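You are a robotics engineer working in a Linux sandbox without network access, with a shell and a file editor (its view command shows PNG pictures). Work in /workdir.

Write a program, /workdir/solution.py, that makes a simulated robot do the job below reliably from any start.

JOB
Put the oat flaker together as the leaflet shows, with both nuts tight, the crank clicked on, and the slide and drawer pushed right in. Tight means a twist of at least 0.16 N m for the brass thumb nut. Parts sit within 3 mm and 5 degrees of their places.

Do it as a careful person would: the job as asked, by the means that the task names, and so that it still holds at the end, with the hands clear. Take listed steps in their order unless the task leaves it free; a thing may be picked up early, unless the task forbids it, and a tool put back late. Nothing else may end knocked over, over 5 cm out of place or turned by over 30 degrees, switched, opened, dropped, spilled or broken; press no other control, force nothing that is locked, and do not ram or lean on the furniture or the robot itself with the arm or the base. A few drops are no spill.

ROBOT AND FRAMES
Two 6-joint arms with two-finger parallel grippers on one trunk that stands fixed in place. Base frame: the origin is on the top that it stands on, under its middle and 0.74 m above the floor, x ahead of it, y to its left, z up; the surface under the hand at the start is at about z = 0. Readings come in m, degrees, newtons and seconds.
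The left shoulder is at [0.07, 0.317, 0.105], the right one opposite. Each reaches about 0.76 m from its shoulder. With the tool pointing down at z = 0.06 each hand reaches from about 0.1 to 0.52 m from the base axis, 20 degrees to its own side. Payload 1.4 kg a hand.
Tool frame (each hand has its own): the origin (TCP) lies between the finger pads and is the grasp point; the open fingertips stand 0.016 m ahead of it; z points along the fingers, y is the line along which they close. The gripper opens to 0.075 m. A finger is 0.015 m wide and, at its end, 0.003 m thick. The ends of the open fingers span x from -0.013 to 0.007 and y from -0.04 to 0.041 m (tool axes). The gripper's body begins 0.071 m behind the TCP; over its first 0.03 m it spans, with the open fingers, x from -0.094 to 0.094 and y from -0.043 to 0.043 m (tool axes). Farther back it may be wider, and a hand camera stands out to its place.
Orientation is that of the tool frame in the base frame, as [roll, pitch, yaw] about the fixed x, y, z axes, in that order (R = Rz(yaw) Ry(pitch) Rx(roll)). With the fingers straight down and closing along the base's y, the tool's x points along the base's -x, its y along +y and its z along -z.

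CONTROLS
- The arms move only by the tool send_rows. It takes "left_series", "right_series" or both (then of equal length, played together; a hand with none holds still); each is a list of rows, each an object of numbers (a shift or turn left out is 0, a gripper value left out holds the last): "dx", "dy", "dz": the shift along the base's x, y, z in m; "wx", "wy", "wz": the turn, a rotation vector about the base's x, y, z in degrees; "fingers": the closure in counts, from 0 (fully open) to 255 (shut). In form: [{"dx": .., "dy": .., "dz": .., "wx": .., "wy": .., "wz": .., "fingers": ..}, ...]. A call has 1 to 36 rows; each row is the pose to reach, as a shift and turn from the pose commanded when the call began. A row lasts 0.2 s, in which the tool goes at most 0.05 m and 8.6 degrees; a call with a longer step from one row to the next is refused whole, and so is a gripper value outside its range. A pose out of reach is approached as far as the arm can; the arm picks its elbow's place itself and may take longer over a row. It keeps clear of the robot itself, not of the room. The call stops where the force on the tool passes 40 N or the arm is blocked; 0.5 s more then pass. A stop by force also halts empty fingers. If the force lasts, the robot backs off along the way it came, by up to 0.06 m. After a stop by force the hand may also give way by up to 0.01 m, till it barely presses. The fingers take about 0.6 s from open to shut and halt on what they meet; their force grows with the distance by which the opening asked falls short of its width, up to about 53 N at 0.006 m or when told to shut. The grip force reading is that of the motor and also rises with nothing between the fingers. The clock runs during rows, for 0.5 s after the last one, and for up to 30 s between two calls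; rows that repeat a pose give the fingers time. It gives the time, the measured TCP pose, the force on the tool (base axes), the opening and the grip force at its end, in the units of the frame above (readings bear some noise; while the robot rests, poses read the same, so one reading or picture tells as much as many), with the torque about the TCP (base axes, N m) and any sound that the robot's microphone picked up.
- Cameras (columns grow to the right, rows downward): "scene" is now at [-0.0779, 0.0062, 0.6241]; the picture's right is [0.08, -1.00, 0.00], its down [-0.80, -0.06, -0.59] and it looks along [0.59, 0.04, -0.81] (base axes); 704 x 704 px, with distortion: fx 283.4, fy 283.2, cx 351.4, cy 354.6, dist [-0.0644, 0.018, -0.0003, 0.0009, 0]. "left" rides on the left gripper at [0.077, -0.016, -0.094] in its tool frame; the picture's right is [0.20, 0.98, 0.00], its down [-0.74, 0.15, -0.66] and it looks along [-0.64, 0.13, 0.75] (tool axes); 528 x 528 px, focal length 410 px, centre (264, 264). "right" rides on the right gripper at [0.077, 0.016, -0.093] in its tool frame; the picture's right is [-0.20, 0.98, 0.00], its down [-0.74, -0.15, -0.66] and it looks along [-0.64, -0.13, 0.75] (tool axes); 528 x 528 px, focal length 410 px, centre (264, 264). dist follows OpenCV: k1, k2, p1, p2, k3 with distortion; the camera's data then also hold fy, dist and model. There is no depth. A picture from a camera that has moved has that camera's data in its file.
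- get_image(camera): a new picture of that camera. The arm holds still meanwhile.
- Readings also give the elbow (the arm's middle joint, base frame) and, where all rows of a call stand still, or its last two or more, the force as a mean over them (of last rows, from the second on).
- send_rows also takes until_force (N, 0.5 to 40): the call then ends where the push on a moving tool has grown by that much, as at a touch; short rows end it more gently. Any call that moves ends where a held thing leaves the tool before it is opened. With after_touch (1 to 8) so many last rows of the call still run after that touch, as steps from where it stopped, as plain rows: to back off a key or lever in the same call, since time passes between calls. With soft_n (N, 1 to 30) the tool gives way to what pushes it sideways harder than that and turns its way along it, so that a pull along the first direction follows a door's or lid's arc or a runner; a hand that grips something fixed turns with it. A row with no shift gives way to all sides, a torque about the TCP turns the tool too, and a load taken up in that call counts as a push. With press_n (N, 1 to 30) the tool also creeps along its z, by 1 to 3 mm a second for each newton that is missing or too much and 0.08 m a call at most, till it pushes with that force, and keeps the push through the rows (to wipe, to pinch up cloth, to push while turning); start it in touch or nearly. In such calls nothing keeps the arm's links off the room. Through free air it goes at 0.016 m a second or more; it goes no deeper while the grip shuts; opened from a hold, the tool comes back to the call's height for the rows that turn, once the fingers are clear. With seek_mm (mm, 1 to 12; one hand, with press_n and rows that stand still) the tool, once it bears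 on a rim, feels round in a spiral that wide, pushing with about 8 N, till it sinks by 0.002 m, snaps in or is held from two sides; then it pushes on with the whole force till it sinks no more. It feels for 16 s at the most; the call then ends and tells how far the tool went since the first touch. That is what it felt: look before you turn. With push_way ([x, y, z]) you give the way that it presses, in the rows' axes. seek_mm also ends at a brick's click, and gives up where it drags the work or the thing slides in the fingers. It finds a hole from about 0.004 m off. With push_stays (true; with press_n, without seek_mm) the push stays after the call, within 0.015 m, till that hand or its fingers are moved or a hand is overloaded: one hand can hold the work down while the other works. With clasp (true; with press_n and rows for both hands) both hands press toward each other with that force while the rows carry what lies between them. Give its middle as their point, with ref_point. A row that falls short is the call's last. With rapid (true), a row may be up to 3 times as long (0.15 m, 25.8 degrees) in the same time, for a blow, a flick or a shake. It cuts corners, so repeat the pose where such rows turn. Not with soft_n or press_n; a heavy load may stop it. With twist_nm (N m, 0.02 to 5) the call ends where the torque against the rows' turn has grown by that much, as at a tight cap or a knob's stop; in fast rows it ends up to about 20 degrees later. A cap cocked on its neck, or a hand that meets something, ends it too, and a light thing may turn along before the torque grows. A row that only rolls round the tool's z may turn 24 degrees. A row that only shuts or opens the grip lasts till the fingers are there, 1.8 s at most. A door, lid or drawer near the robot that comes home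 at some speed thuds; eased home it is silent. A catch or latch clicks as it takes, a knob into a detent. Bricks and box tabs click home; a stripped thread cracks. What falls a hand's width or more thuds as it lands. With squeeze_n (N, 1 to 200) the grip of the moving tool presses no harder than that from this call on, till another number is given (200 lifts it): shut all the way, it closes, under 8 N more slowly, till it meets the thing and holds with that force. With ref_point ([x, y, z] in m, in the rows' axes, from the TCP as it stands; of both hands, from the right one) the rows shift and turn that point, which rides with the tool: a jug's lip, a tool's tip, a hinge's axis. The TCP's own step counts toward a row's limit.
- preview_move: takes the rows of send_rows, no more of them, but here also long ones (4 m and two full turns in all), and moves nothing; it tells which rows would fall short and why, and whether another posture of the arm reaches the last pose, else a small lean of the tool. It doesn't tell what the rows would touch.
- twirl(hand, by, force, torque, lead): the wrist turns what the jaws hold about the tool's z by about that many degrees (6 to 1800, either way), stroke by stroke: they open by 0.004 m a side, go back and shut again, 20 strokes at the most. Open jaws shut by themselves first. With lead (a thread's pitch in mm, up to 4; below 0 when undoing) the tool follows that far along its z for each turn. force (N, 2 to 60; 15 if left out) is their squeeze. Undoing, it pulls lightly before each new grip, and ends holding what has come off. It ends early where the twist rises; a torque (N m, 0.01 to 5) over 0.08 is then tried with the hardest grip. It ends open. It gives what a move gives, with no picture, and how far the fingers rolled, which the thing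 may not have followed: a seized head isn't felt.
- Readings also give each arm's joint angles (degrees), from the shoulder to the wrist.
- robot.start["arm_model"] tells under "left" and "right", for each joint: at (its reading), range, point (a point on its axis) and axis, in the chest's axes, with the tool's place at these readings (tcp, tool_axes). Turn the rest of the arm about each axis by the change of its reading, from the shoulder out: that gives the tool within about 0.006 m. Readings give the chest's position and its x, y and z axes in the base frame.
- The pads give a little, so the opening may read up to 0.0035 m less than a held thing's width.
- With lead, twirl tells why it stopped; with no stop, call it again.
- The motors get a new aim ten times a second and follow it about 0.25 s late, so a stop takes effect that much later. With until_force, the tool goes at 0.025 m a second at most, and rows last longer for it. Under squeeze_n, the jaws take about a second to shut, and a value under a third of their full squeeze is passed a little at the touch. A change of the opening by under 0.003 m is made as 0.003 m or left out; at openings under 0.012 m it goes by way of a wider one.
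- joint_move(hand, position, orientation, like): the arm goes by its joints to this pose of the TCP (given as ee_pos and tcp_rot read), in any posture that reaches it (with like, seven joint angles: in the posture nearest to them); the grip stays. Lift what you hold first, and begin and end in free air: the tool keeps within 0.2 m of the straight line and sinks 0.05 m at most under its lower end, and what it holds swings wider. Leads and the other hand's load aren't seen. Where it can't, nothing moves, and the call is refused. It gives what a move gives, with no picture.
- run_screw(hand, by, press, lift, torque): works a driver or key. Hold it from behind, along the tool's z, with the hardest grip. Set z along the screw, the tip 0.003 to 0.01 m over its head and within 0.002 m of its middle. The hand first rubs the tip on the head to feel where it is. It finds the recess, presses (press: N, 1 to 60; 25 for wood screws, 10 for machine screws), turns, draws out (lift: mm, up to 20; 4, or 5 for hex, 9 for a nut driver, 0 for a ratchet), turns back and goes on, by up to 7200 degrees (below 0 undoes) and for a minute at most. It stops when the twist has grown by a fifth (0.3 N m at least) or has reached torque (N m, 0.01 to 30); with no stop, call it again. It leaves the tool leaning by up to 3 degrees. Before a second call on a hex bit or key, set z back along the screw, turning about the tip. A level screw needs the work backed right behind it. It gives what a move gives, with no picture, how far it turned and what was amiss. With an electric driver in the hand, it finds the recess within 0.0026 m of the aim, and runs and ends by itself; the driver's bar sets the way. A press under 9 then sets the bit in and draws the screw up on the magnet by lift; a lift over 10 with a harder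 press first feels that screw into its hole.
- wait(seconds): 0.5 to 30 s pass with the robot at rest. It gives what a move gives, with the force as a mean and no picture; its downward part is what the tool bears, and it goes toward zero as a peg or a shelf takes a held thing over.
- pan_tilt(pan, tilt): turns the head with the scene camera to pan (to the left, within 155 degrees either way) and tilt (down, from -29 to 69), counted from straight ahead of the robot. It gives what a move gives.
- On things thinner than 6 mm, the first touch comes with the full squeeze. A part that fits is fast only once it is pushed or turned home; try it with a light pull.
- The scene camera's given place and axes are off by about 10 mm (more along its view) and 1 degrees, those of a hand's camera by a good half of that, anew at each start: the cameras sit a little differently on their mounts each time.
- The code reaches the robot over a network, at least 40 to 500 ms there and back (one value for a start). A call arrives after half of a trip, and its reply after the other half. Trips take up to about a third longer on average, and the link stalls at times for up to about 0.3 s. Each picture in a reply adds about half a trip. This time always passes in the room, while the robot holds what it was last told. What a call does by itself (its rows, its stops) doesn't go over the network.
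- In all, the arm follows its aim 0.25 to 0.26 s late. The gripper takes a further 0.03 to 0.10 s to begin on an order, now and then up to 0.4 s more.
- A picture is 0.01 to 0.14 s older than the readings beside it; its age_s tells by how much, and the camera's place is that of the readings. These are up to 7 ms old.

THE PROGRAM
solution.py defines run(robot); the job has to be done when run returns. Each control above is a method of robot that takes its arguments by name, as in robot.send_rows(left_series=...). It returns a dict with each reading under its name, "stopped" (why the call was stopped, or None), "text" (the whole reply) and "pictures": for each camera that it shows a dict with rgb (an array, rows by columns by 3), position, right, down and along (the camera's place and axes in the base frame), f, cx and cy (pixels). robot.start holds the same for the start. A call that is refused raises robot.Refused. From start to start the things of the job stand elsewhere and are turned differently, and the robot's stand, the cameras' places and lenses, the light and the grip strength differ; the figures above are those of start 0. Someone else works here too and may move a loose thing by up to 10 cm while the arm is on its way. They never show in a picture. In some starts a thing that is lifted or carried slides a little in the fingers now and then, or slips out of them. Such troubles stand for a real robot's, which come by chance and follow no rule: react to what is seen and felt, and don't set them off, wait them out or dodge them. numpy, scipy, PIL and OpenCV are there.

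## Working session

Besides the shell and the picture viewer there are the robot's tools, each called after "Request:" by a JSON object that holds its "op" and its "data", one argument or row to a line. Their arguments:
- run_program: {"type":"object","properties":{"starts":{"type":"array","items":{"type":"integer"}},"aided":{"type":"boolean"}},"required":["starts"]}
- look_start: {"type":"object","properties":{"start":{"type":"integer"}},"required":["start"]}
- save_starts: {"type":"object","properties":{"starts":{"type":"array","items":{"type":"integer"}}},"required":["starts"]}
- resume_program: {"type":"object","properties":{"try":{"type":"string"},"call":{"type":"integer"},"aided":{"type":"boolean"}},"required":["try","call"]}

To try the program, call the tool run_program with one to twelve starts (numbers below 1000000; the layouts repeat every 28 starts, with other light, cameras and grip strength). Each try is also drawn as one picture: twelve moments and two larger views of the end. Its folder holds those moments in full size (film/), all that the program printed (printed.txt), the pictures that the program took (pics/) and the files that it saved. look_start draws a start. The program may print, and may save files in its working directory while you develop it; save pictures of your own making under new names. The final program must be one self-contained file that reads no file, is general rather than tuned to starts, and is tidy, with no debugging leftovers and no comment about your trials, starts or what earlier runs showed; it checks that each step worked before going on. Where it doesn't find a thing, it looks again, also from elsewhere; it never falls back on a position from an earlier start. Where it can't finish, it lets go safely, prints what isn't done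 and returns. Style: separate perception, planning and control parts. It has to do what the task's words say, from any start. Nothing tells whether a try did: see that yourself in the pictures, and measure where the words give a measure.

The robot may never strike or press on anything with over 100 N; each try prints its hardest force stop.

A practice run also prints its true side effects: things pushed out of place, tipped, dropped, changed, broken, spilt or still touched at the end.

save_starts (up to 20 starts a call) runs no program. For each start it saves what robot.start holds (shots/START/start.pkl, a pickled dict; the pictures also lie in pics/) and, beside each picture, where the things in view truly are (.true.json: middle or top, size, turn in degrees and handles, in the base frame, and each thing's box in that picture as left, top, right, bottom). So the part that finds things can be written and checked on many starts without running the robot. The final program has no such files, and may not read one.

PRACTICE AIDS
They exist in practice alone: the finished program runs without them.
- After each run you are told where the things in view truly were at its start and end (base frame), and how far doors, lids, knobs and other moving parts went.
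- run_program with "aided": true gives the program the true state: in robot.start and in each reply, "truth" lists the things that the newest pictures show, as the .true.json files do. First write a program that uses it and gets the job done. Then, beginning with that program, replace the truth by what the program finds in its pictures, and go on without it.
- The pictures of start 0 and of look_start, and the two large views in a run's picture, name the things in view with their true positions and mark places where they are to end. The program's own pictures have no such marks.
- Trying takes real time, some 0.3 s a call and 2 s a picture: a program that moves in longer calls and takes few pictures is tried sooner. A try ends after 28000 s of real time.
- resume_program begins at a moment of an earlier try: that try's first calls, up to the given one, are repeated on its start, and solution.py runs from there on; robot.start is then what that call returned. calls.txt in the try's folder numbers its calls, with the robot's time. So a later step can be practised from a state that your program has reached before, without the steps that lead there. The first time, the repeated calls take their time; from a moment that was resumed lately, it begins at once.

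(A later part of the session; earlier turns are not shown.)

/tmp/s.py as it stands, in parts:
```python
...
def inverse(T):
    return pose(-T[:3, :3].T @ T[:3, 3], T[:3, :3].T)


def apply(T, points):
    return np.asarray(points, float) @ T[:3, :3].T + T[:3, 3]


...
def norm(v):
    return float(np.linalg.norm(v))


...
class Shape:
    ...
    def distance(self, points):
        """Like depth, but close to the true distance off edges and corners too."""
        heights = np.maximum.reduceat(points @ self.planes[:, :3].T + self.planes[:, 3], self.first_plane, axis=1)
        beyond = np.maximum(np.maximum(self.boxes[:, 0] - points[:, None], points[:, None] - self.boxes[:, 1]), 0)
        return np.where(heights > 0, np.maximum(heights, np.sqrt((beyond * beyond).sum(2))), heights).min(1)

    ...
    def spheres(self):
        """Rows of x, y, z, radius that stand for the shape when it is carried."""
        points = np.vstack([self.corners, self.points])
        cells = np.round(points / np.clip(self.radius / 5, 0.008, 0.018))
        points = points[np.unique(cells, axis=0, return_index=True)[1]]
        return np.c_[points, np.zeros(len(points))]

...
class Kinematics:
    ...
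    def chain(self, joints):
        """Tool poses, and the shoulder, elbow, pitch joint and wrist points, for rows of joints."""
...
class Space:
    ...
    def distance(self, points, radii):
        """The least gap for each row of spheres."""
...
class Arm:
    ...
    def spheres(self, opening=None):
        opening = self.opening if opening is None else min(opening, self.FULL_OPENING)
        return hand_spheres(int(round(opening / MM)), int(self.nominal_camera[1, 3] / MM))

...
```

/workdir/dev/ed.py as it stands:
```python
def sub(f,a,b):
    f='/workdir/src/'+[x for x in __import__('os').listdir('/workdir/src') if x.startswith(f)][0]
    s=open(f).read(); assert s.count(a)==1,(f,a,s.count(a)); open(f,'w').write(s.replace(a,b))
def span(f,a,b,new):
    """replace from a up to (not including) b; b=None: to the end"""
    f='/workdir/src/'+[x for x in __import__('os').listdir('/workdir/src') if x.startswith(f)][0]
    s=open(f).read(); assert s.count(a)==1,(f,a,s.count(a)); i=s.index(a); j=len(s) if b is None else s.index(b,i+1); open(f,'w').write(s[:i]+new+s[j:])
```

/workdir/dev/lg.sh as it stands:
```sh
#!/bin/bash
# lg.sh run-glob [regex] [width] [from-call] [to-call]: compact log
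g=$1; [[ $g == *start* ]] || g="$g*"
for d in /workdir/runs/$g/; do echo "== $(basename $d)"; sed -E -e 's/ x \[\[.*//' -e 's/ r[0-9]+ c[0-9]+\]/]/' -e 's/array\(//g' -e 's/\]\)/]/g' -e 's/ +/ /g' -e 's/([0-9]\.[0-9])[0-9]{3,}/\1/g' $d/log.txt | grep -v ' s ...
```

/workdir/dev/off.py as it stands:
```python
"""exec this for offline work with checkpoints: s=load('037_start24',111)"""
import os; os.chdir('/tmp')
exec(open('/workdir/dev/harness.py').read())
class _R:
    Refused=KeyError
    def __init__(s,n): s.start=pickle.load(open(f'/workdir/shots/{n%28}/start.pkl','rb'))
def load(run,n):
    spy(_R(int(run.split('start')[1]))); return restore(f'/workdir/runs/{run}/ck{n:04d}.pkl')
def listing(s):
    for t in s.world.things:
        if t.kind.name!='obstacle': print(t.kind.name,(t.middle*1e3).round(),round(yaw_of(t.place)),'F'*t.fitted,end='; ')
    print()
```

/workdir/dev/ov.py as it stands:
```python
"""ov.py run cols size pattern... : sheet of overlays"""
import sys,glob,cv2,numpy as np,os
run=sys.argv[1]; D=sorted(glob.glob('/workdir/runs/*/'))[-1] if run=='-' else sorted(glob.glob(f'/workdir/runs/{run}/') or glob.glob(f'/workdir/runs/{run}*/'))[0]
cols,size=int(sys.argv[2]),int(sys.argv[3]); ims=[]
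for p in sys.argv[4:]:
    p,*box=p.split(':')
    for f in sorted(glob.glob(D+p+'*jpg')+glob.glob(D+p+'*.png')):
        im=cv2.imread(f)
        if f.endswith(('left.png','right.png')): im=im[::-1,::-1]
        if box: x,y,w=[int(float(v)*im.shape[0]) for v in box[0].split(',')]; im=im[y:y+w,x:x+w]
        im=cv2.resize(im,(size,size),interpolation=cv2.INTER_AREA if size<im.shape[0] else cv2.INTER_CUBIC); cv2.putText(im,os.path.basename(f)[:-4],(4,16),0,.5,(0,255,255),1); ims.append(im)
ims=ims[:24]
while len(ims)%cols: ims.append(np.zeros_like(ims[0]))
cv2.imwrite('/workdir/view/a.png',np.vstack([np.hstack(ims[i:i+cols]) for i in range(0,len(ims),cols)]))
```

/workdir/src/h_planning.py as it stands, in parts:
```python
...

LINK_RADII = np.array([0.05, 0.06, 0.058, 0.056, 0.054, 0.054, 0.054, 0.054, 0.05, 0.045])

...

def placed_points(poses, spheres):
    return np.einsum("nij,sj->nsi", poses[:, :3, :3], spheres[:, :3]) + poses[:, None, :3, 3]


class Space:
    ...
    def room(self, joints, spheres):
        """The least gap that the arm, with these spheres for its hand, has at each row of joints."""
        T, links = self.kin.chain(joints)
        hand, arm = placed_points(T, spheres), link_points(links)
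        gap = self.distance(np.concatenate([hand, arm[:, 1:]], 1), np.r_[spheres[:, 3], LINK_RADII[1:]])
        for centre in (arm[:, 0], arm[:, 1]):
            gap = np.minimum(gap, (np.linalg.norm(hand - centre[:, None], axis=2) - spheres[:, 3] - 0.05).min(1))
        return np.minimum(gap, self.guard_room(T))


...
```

View /workdir/view/a.png

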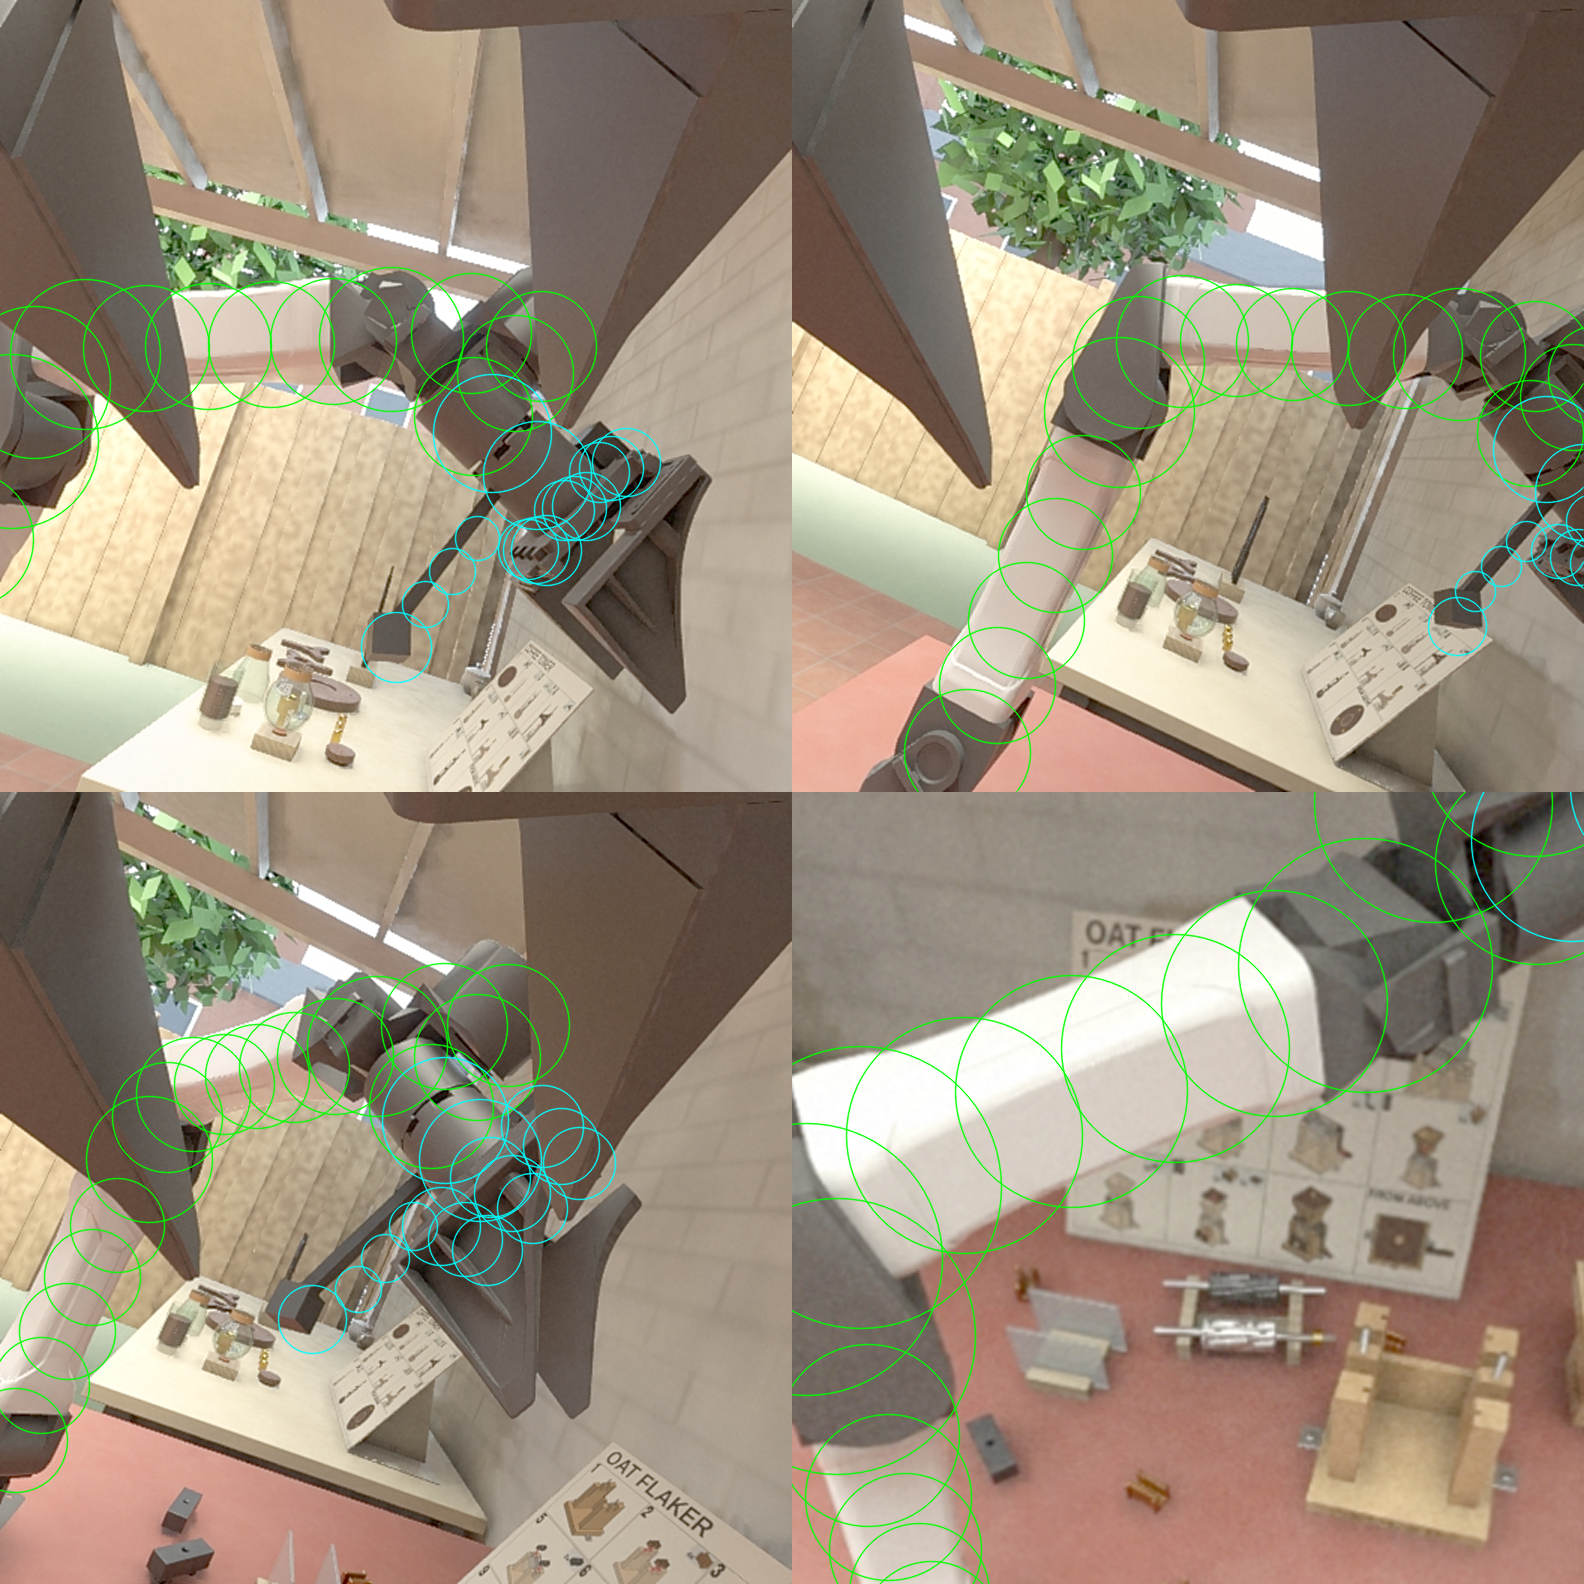

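```bash
cd /workdir; cp -r src snap/s06; cat > /tmp/e.py <<'EOF'
exec(open('/workdir/dev/ed.py').read())
span('h_plan','LINK_RADII = np.array','def placed_points','''LINK_SPHERES = np.array([  # link; how far along it and out from it; radius
    (0, 60, 0, 40), (0, 130, 0, 40), (0, 200, 0, 42), (1, 0, 0, 56), (1, 22, 38, 54), (1, 55, 48, 52), (1, 95, 38, 44),
    (1, 135, 28, 44), (1, 175, 18, 44), (1, 215, 9, 46), (2, 0, 0, 48), (2, 35, 40, 40), (2, 74, 0, 40), (2, 74, 40, 40),
    (2, 74, 72, 40)])
LINK_RADII = LINK_SPHERES[:, 3] * MM


def link_points(links):
    """The centres of the spheres that cover an arm, for rows of its shoulder, elbow, pitch joint and wrist."""
    along = np.diff(links, axis=1)
    along /= np.linalg.norm(along, axis=2, keepdims=True)
    across = np.cross(along[:, :1], along[:, 1:2])
    out = np.cross(along, across / np.linalg.norm(across, axis=2, keepdims=True))
    k = LINK_SPHERES[:, 0]
    return links[:, k] + MM * (LINK_SPHERES[:, 1:2] * along[:, k] + LINK_SPHERES[:, 2:3] * out[:, k])


''')
sub('h_plan','''        gap = self.distance(np.concatenate([hand, arm[:, 1:]], 1), np.r_[spheres[:, 3], LINK_RADII[1:]])
        for centre in (arm[:, 0], arm[:, 1]):
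            gap = np.minimum(gap, (np.linalg.norm(hand - centre[:, None], axis=2) - spheres[:, 3] - 0.05).min(1))
''','''        gap = self.distance(np.concatenate([hand, arm[:, 2:]], 1), np.r_[spheres[:, 3], LINK_RADII[2:]])
        for k in range(4):
            gap = np.minimum(gap, (np.linalg.norm(hand - arm[:, k, None], axis=2) - spheres[:, 3]).min(1) - LINK_RADII[k])
''')
EOF
python3 /tmp/e.py; cat > /tmp/t.py <<'EOF'
exec(open('/workdir/dev/off.py').read())
s=load('037_start24',111); a=s.left
q=np.array([-29.18,2.51,129.39,65.57,93.21,-1.02]); P=link_points(a.kin.chain(q)[1])[0]
for t in s.world.things:
    d=t.shape.distance(apply(inverse(t.pose),P))-LINK_RADII
    if d.min()<.02 and t.kind.name!='obstacle': print(t.kind.name,d.argmin(),d.min()*1e3)
EOF
python3 /tmp/t.py; cat dev/feas.py; dev/lg.sh 037_start4 'stroke|tighten|TROUBLE|pulled|error nut' 100 380 513 | awk 'NR<8 || NR>30' | head -50
```

```text
frame 14 -14.321907163283916
bush 14 -11.178506281305001
bush 14 4.175143344197337
"""feas.py steps [starts]: plans every move offline from the true layout"""
import os; os.chdir('/tmp')
exec(open('/workdir/dev/harness.py').read())
class R: pass
FR=pickle.load(open('/workdir/dev/frames.pkl','rb'))
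def layout(st):
    f=f'/workdir/dev/cache/lay{st}.pkl'; rb=R(); rb.start=pickle.load(open(f'/workdir/shots/{st}/start.pkl','rb')); s=Handling(rb); w=s.world
    if not os.path.exists(f):
        Stocktaking(w,s.cameras._with_hands(Picture(rb.start['pictures']['scene']))).find_all(); L=[(t.kind.name,t.place) for t in w.things if t.kind.name in ('leaflet','bowl')]
        seen=[]
        for j in glob.glob(f'/workdir/shots/{st}/pics/*.true.json'):
            seen+=[t for t in json.load(open(j))['things'] if t['name'] in NAMES and not any(t['centre']==u['centre'] for u in seen)]
        for t in seen:
            k=KINDS[NAMES[t['name']]]; yaw=t['yaw']+90 if 'roller' not in k.name and k.name!='crank' else wrap(t['yaw'],180) if 'roller' in k.name else wrap(t['yaw'],90)
            T=k.at(np.array(t['centre']),yaw,k.lying[0]); T[2,3]+=t['centre'][2]-apply(T,k.shape.middle)[2]; L.append((k.name,T))
            for stand,mem in STANDS.items():
                if k.name==mem[0][0] and stand not in dict(L):
                    o=[u for u in seen if NAMES[u['name']]==mem[1][0] and u is not t]
                    if o: L.append((stand,flat_pose(*(np.add(t['centre'],o[0]['centre'])/2)[:2],yaw)))
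        os.makedirs('/workdir/dev/cache',exist_ok=True); pickle.dump(L,open(f,'wb')); return layout(st)
    for n,T in pickle.load(open(f,'rb')): w.add(n,T)
    w.frame=w.add('frame',flat_pose(*FR[st][:2,3],yaw_of(FR[st]))); w.things.append(obstacle(shift(.74),(40,100),(-900,900),(0,900)))
    for a,sg in zip(s.arms,BOTH): a.read_pose=a.nominal.tool_pose(np.array(ASIDE)*[sg,1,1,1,1,1]); a.aim=a.joints
    return s
if __name__=='__main__':
  sel=sys.argv[1].split(','); V=len(sys.argv)>2
  for st in map(int,sys.argv[2].split(',')) if V else range(28):
    s=layout(st); w=s.world; out=[]; t0=time.time()
    for step in leaflet():
        name,seats=step.name,step.seats(w)
        th=min(w.loose(name),key=lambda t:norm(t.middle-w.frame.middle)) if w.loose(name) else None
        if sel==['all'] or name.split()[-1] in sel:
            ms=plan_moves(w,th,seats) if th else None
            out.append(name[:2]+':'+('?' if th is None else 'XX' if ms is None else ''.join(m.arm.side[0] for m in ms)))
            if V and ms: print('  ',name,[(m.arm.side,m.grasp,((m.source.place@th.kind.grasps[m.grasp])[:3,2]).round(1).tolist(),((m.target.place@th.kind.grasps[m.grasp])[:3,2]).round(1).tolist()) for m in ms])
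        th=th or w.add(name,seats[0].home); th.place,th.fitted=seats[0].home,True
    print(st,'y%+.2f'%w.frame.place[1,3],' '.join(out),'%.0fs'%(time.time()-t0),flush=True)
== 037_start4
[381 796s] stroke 0.06 22.4 [ 0.35 0.2 -3.29 0.11 0.28 0.27]
[384 806s] stroke 0.04 22.4 [-0.24 -0.27 -0.74 -0.23 -0.16 0.25]
[387 815s] stroke -0.01 22.4 [ 1.03 0.68 -1.26 0.04 -0.1 0.02]
[390 825s] stroke 0.03 22.4 [-0.62 0.14 -1.33 0.04 -0.03 0.13]
[393 834s] stroke 0.04 22.4 [-0.7 -0.37 0.02 0.13 0.08 0.06]
[396 844s] stroke 0.04 22.4 [-1.09 -0.33 -0.69 0.15 -0.03 0.15]
[468 1077s] stroke 0.07 22.8 [ 1.12 -0.08 0.23 -0.24 -0.87 0.37]
[471 1083s] TROUBLE right nut the nut does not get tight
[474 1086s] error nut [ 0.67 -0.29 0.87 -0.28 -0.97 0.07]
[474 1086s] strokes left 15 -0.9
[478 1094s] stroke 0.09 22.8 [ 0.26 -1.11 -2.16 0.01 0.1 0.61]
[481 1104s] stroke 0.10 22.8 [ 0.44 -0.41 -3.52 0.12 0.1 0.83]
[484 1114s] stroke 0.08 22.8 [ 0.44 -0.64 -1.64 -0.1 0.2 0.5 ]
[487 1123s] stroke 0.13 22.8 [ 1.31 0.04 -1.58 0.01 0.09 0.91]
[490 1133s] stroke 0.11 22.8 [ 1.13 -0.43 -1.42 0.04 -0.1 0.8 ]
[493 1143s] stroke 0.11 22.8 [ 0.75 -1.03 -2.07 0.01 0.19 0.82]
[496 1152s] stroke 0.11 22.8 [ 0.34 -0.71 -2.79 -0.08 0.17 1. ]
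[499 1162s] stroke 0.13 23.2 [ 1.51 -0.16 -1.32 -0.07 -0.01 0.89]
[502 1172s] stroke 0.16 23.2 [ 0.16 -1.01 -1.09 0.03 0.07 1.01]
[504 1174s] tighten 0.16 0.17
[505 1175s] tighten 0.14 0.16
[506 1176s] tighten 0.08 0.1
[507 1177s] tighten 0.12 0.15
[508 1178s] tighten 0.23 0.23
[509 1179s] tighten 0.30 0.3
[510 1180s] tighten 0.37 0.42
```

```bash
cd /workdir; dev/lg.sh 037_start20 'roller|TROUB' 150 125 260 | grep -v 'fit sight\|fit insp'; dev/lg.sh 037_start9 'roller|TROUB|guard|entered' 150 150 300 | grep -v 'fit sight\|fit insp'; ls runs/037_start20 | grep -E 'locate_(sh|lo)|before' | head -12 | tr '\n' ' '
```

```text
== 037_start20
[149 260s] fit locate short roller short roller 0.76/108
[149 260s] moves short roller [437.91 196.99 23.99] [('left', 12, [ 0.24, -0.34, -0.91], [361.3, -50.6])]
[151 265s] fit before grasp short roller 0.72/129
[171 294s] error short roller [ 0.19 1.11 2.34 0.08 -0.05 0.47]
[175 306s] error short roller [-0.41 0.66 1.61 0.21 -0.07 -0.51]
[175 306s] CHECKPOINT short roller
[178 315s] fit locate long roller long roller 0.58/237
[178 315s] moves long roller [529.86 189.41 24. ] [('left', 42, [ 0.91, -0.34, -0.24], [330.2 , -50.65])]
[180 319s] fit before grasp long roller 0.26/196
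[180 319s] TROUBLE long roller the long roller is no longer where it lay
[182 321s] fit locate long roller long roller 0.59/266
[182 321s] moves long roller [499.73 202.02 24. ] [('left', 12, [ 0.91, -0.34, -0.24], [330.2 , -50.65])]
[184 327s] fit before grasp long roller 0.49/180
[217 378s] error long roller [-0.28 0.19 11.52 -0.33 -0.14 0.02]
[220 388s] error long roller [ 0.91 -0.95 12.19 -0.56 -0.12 -0.68]
[220 388s] TROUBLE long roller the long roller sits badly
[226 408s] TROUBLE long roller the long roller is not in its place
[231 420s] found long roller 0.98 [549.73 38.49 15. ]
[233 427s] fit locate long roller long roller 0.86/202
[233 427s] moves long roller [550.67 48.89 15. ] [('left', 37, [ 0.41, 0.09, -0.91], [165.54, 77.7 ]), ('right', 15, [ 0.71, -0. , -0.71], [330.2 , -5
[235 433s] fit before grasp long roller 0.72/144
[246 448s] fit locate long roller long roller 0.57/254
[246 448s] moves long roller [160.25 80.55 15. ] [('right', 15, [ 0.71, -0. , -0.71], [330.2 , -50.65])]
[250 463s] fit before grasp long roller 0.71/174
== 037_start9
[160 278s] entered 0 short 9.0 [-0.23 -0.96 9.17 -0.98 -1.15 -0.05] [-3.1 1.9 0.6]
[164 284s] entered 1 short 2.1 [ 3.52 -0.67 2.28 -0.38 -0.9 0.01] [-2.6 1.2 -1.7]
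[172 292s] fit locate short roller short roller 0.74/211
[172 292s] moves short roller [459.23 315.69 24. ] [('left', 15, [ 0.26, -0. , -0.97], [365.58, 103.63])]
[174 295s] fit before grasp short roller 0.78/162
[183 311s] entered 0 short -1.8 [ 0.7 0.48 -1.83 0.16 0.01 -0.09] [ 3.4 -1.1 -1.2]
[194 328s] error short roller [-0.69 1. 2.47 -1.44 -0.79 -0.44]
[197 330s] error short roller [-0.66 0.72 2.01 -1.47 -0.78 -1.01]
[197 330s] CHECKPOINT short roller
[199 333s] fit locate long roller long roller 0.77/261
[199 333s] moves long roller [402.89 288.58 24. ] [('left', 12, [ 0.91, -0.34, -0.24], [334.48, 103.55])]
[201 336s] fit before grasp long roller 0.74/197
[210 348s] entered 0 short 0.9 [ 1.16 1.3 0.93 -0.05 -0.02 0.37] [-0.3 -0.8 -1.2]
[224 371s] error long roller [ 0.03 1.64 2.53 0.32 -0.22 0.27]
[227 384s] error long roller [ 0.78 0.01 1.74 -0.57 -0.22 -0.23]
[227 384s] CHECKPOINT long roller
[230 392s] fit locate guard guard 0.87/194
[230 392s] moves guard [297.66 388.49 35. ] [('left', 19, [ 0. , -0.34, -0.94], [388.27, 103.61])]
[232 397s] fit before grasp guard 0.87/114
[241 413s] entered 0 short 12.9 [-2.21 -2.03 13.72 -1. -1.32 0.16] [-3.1 0.6 3.4]
[245 420s] entered 1 short 10.3 [-1.59 -5.05 11.66 -1.78 -0.62 -0.25] [-3.6 0.9 1.7]
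[249 426s] entered 2 short 10.4 [-0.08 -4.94 11.83 -1.82 -0.53 -0.41] [-3.4 0.5 1. ]
[253 432s] entered 3 short 12.6 [-2.08 -2.24 13.65 -1.33 -0.84 0. ] [-3.4 0.5 3.6]
[257 438s] entered 4 short 13.1 [-0.78 0.44 13.43 -0.41 -1.27 0.14] [-2.5 0.8 3.6]
[261 444s] entered 5 short 12.7 [-0.81 -2.46 13.71 -1.22 -1.49 0.12] [-3.7 0.5 2.5]
[265 451s] entered 6 short 10.7 [-0.47 -4.05 12.18 -1.89 -1.02 -0.18] [-2.5 0.5 1.3]
[269 457s] entered 7 short 10.3 [ 0.23 -5.7 11.87 -2.03 -1.03 -0.07] [-4.8 0.3 0.4]
[273 463s] entered 8 short 10.4 [-0.96 -5.31 11.93 -1.9 -0.92 -0.31] [-3. -0.1 1.4]
[277 469s] entered 9 short 12.6 [-1.48 0.01 13.24 -0.8 -1.27 0.09] [-3. 0.9 3.3]
[281 475s] entered 10 short 13.1 [-2.88 -1.22 13.81 -0.92 -0.84 -0.13] [-1.4 0.5 4.4]
[285 482s] entered 11 short 11.5 [-2.47 -4.19 12.57 -1.41 -0.62 -0.35] [-2.8 -0.4 1.8]
[287 484s] TROUBLE back guard the guard does not go in
[294 493s] fit locate guard guard 0.87/208
[294 493s] moves guard [247.78 407.38 34.99] [('left', 30, [ 0. , -0.18, -0.98], [388.27, 103.61])]
[296 495s] fit before grasp guard 0.77/62
o0045_before_grasp.jpg o0064_before_grasp.jpg o0086_before_grasp.jpg o0112_before_grasp.jpg o0125_before_grasp.jpg o0149_locate_short_roller.jpg o0151_before_grasp.jpg o0178_locate_long_roller.jpg o0180_before_grasp.jpg o0182_locate_long_roller.jpg o0184_before_grasp.jpg o0233_locate_long_roller.jpg 
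```

```bash
cd /workdir; python3 dev/ov.py 037_start20 4 400 o0149_loc o0151_bef o0178_loc o0182_loc; cp view/a.png view/b.png; python3 dev/ov.py 037_start9 4 400 o0199_loc o0227_insp o0240_s o0244_s;  python3 -c "
import cv2,numpy as np
cv2.imwrite('view/a.png',np.vstack([cv2.imread('view/b.png'),cv2.imread('view/a.png')]))"; dev/lg.sh 037_start9 . 150 232 246; dev/lg.sh 037_start9 'TROUB' 100 287 9999
```

```text
== 037_start9
[232 397s] fit before grasp guard 0.87/114
[234 400s] closed 3.2 3.8 [-1.12 0.81 -0.4 -0.12 0.14 -0.05] [-0.4 -0.3 1.1]
[236 401s] fit sight guard 0.75/92
[238 408s] fit sight guard 0.86/93 frame 0.83/392
[240 410s] fit sight guard 0.85/93 frame 0.79/359
[240 410s] hover [-2.32 -0.48 -1.66 0.04 -0.04 0.2 ]
[241 413s] entered 0 short 12.9 [-2.21 -2.03 13.72 -1. -1.32 0.16] [-3.1 0.6 3.4]
[244 416s] fit sight guard 0.85/93 frame 0.80/375
[244 416s] hover [-2.27 1.77 -1.62 0.17 0.19 0.04]
[245 420s] entered 1 short 10.3 [-1.59 -5.05 11.66 -1.78 -0.62 -0.25] [-3.6 0.9 1.7]
== 037_start9
[287 484s] TROUBLE back guard the guard does not go in
[352 579s] TROUBLE back guard the guard does not go in
[418 685s] TROUBLE back guard the guard does not go in
[483 779s] TROUBLE back guard the guard does not go in
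[548 874s] TROUBLE back guard the guard does not go in
[613 969s] TROUBLE back guard the guard does not go in
[678 1064s] TROUBLE back guard the guard does not go in
```

View /workdir/view/a.png

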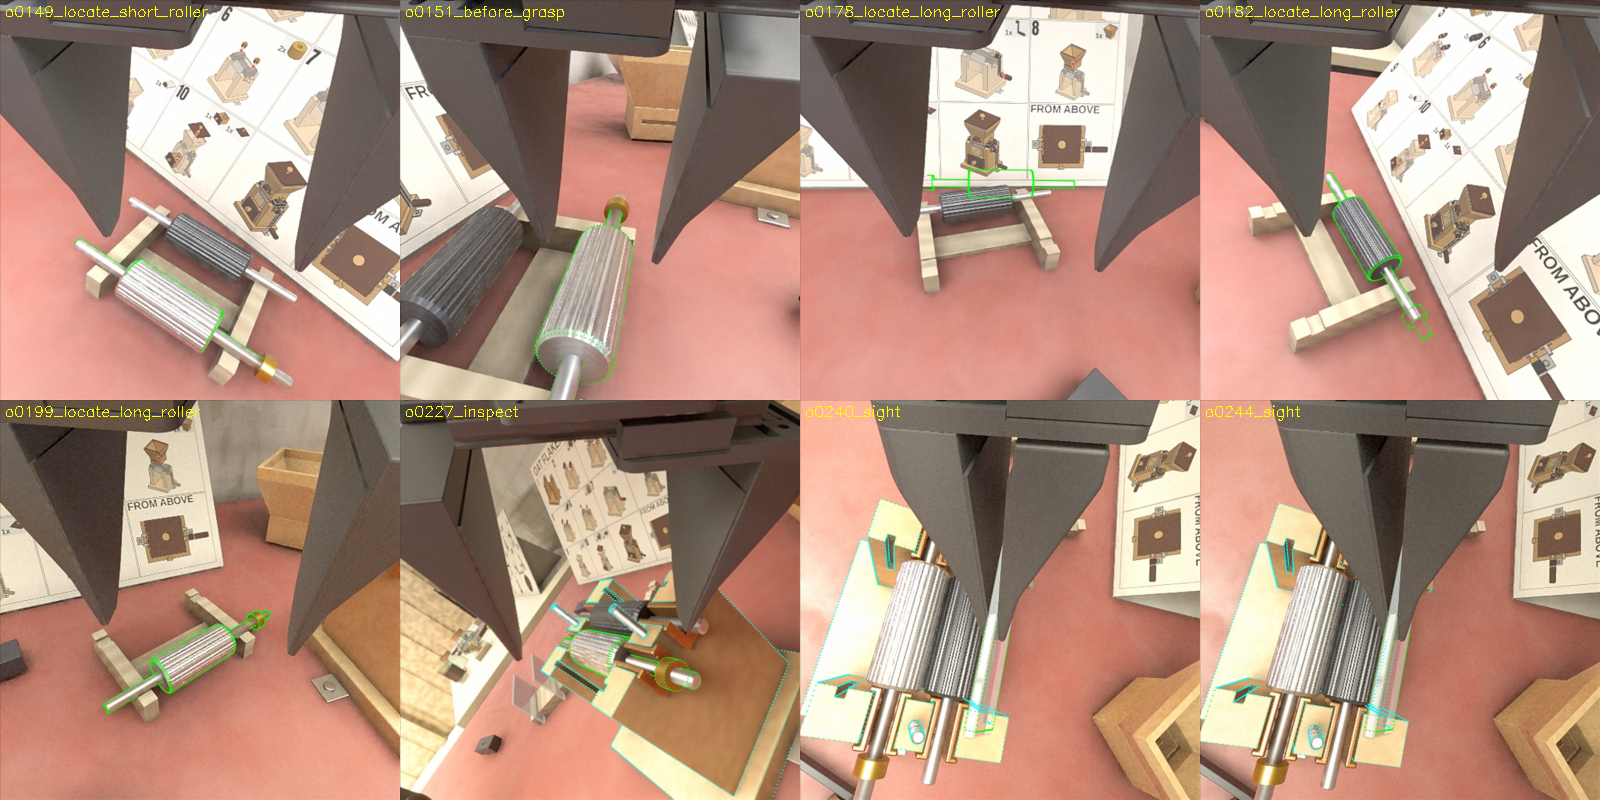

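```bash
cd /workdir; ls runs/037_start9/film; ls runs/037_start9 | grep -E '^o0(29|30|36)' | tr '\n' ' '; python3 dev/ov.py 037_start9 3 520 o0232_bef o0236_s o0240_s:0.2,0.55,0.4 o0296_bef o0305_s o0305_s:0.25,0.45,0.45; dev/lg.sh 037_start9 'entered (0|1|2) |moves' 110 294 500
```

```text
00_0s.png
01_39s.png
02_78s.png
03_124s.png
04_180s.png
05_245s.png
06_384s.png
07_536s.png
08_696s.png
09_816s.png
10_954s.png
11_1074s.png
o0294_locate_guard.jpg o0296_before_grasp.jpg o0300_sight.jpg o0303_sight.jpg o0305_sight.jpg o0309_sight.jpg o0361_before_grasp.jpg o0365_sight.jpg o0369_sight.jpg == 037_start9
[294 493s] moves guard [247.78 407.38 34.99] [('left', 30, [ 0. , -0.18, -0.98], [388.27, 103.61])]
[306 508s] entered 0 short 12.4 [ 0.21 -4.63 13.9 -1.89 -1.19 0.13] [-1.3 0.8 2.7]
[310 515s] entered 1 short 12.6 [ 0.14 -3.55 14.07 -1.87 -1.59 -0.06] [-3.2 0.7 1.7]
[314 521s] entered 2 short 13.1 [-0.67 -2.33 14.38 -1.65 -1.44 -0.18] [-3.9 1.5 2.2]
[359 588s] moves guard [310.37 271.78 30. ] [('left', 19, [ 0. , -0.34, -0.94], [388.27, 103.61])]
[372 614s] entered 0 short 10.7 [-0.73 -3.23 11.91 -1.53 -0.67 -0.01] [-2.9 0.8 0.6]
[376 620s] entered 1 short 10.5 [-2.08 -4.81 11.88 -1.83 -0.85 -0.15] [-3.7 0.7 1.5]
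[380 626s] entered 2 short 10.3 [ 0.5 -5.44 11.93 -2.05 -1.39 -0. ] [-2.3 0. 1.6]
[425 693s] moves guard [318.84 280.04 30. ] [('left', 19, [ 0. , -0.34, -0.94], [388.27, 103.61])]
[437 709s] entered 0 short 10.4 [-2.7 0.44 10.68 -0.34 -0.91 0.2 ] [-4.6 1.1 1.8]
[441 715s] entered 1 short 10.6 [-2.01 0.43 11.08 -0.64 -0.99 0.03] [-3. 1.3 3.6]
[445 721s] entered 2 short 10.6 [-3.35 -3.18 11.51 -1.15 -0.43 -0.2 ] [-2.6 0.7 1.9]
[490 788s] moves guard [319.54 284.33 30. ] [('left', 19, [ 0. , -0.34, -0.94], [388.27, 103.61])]
```

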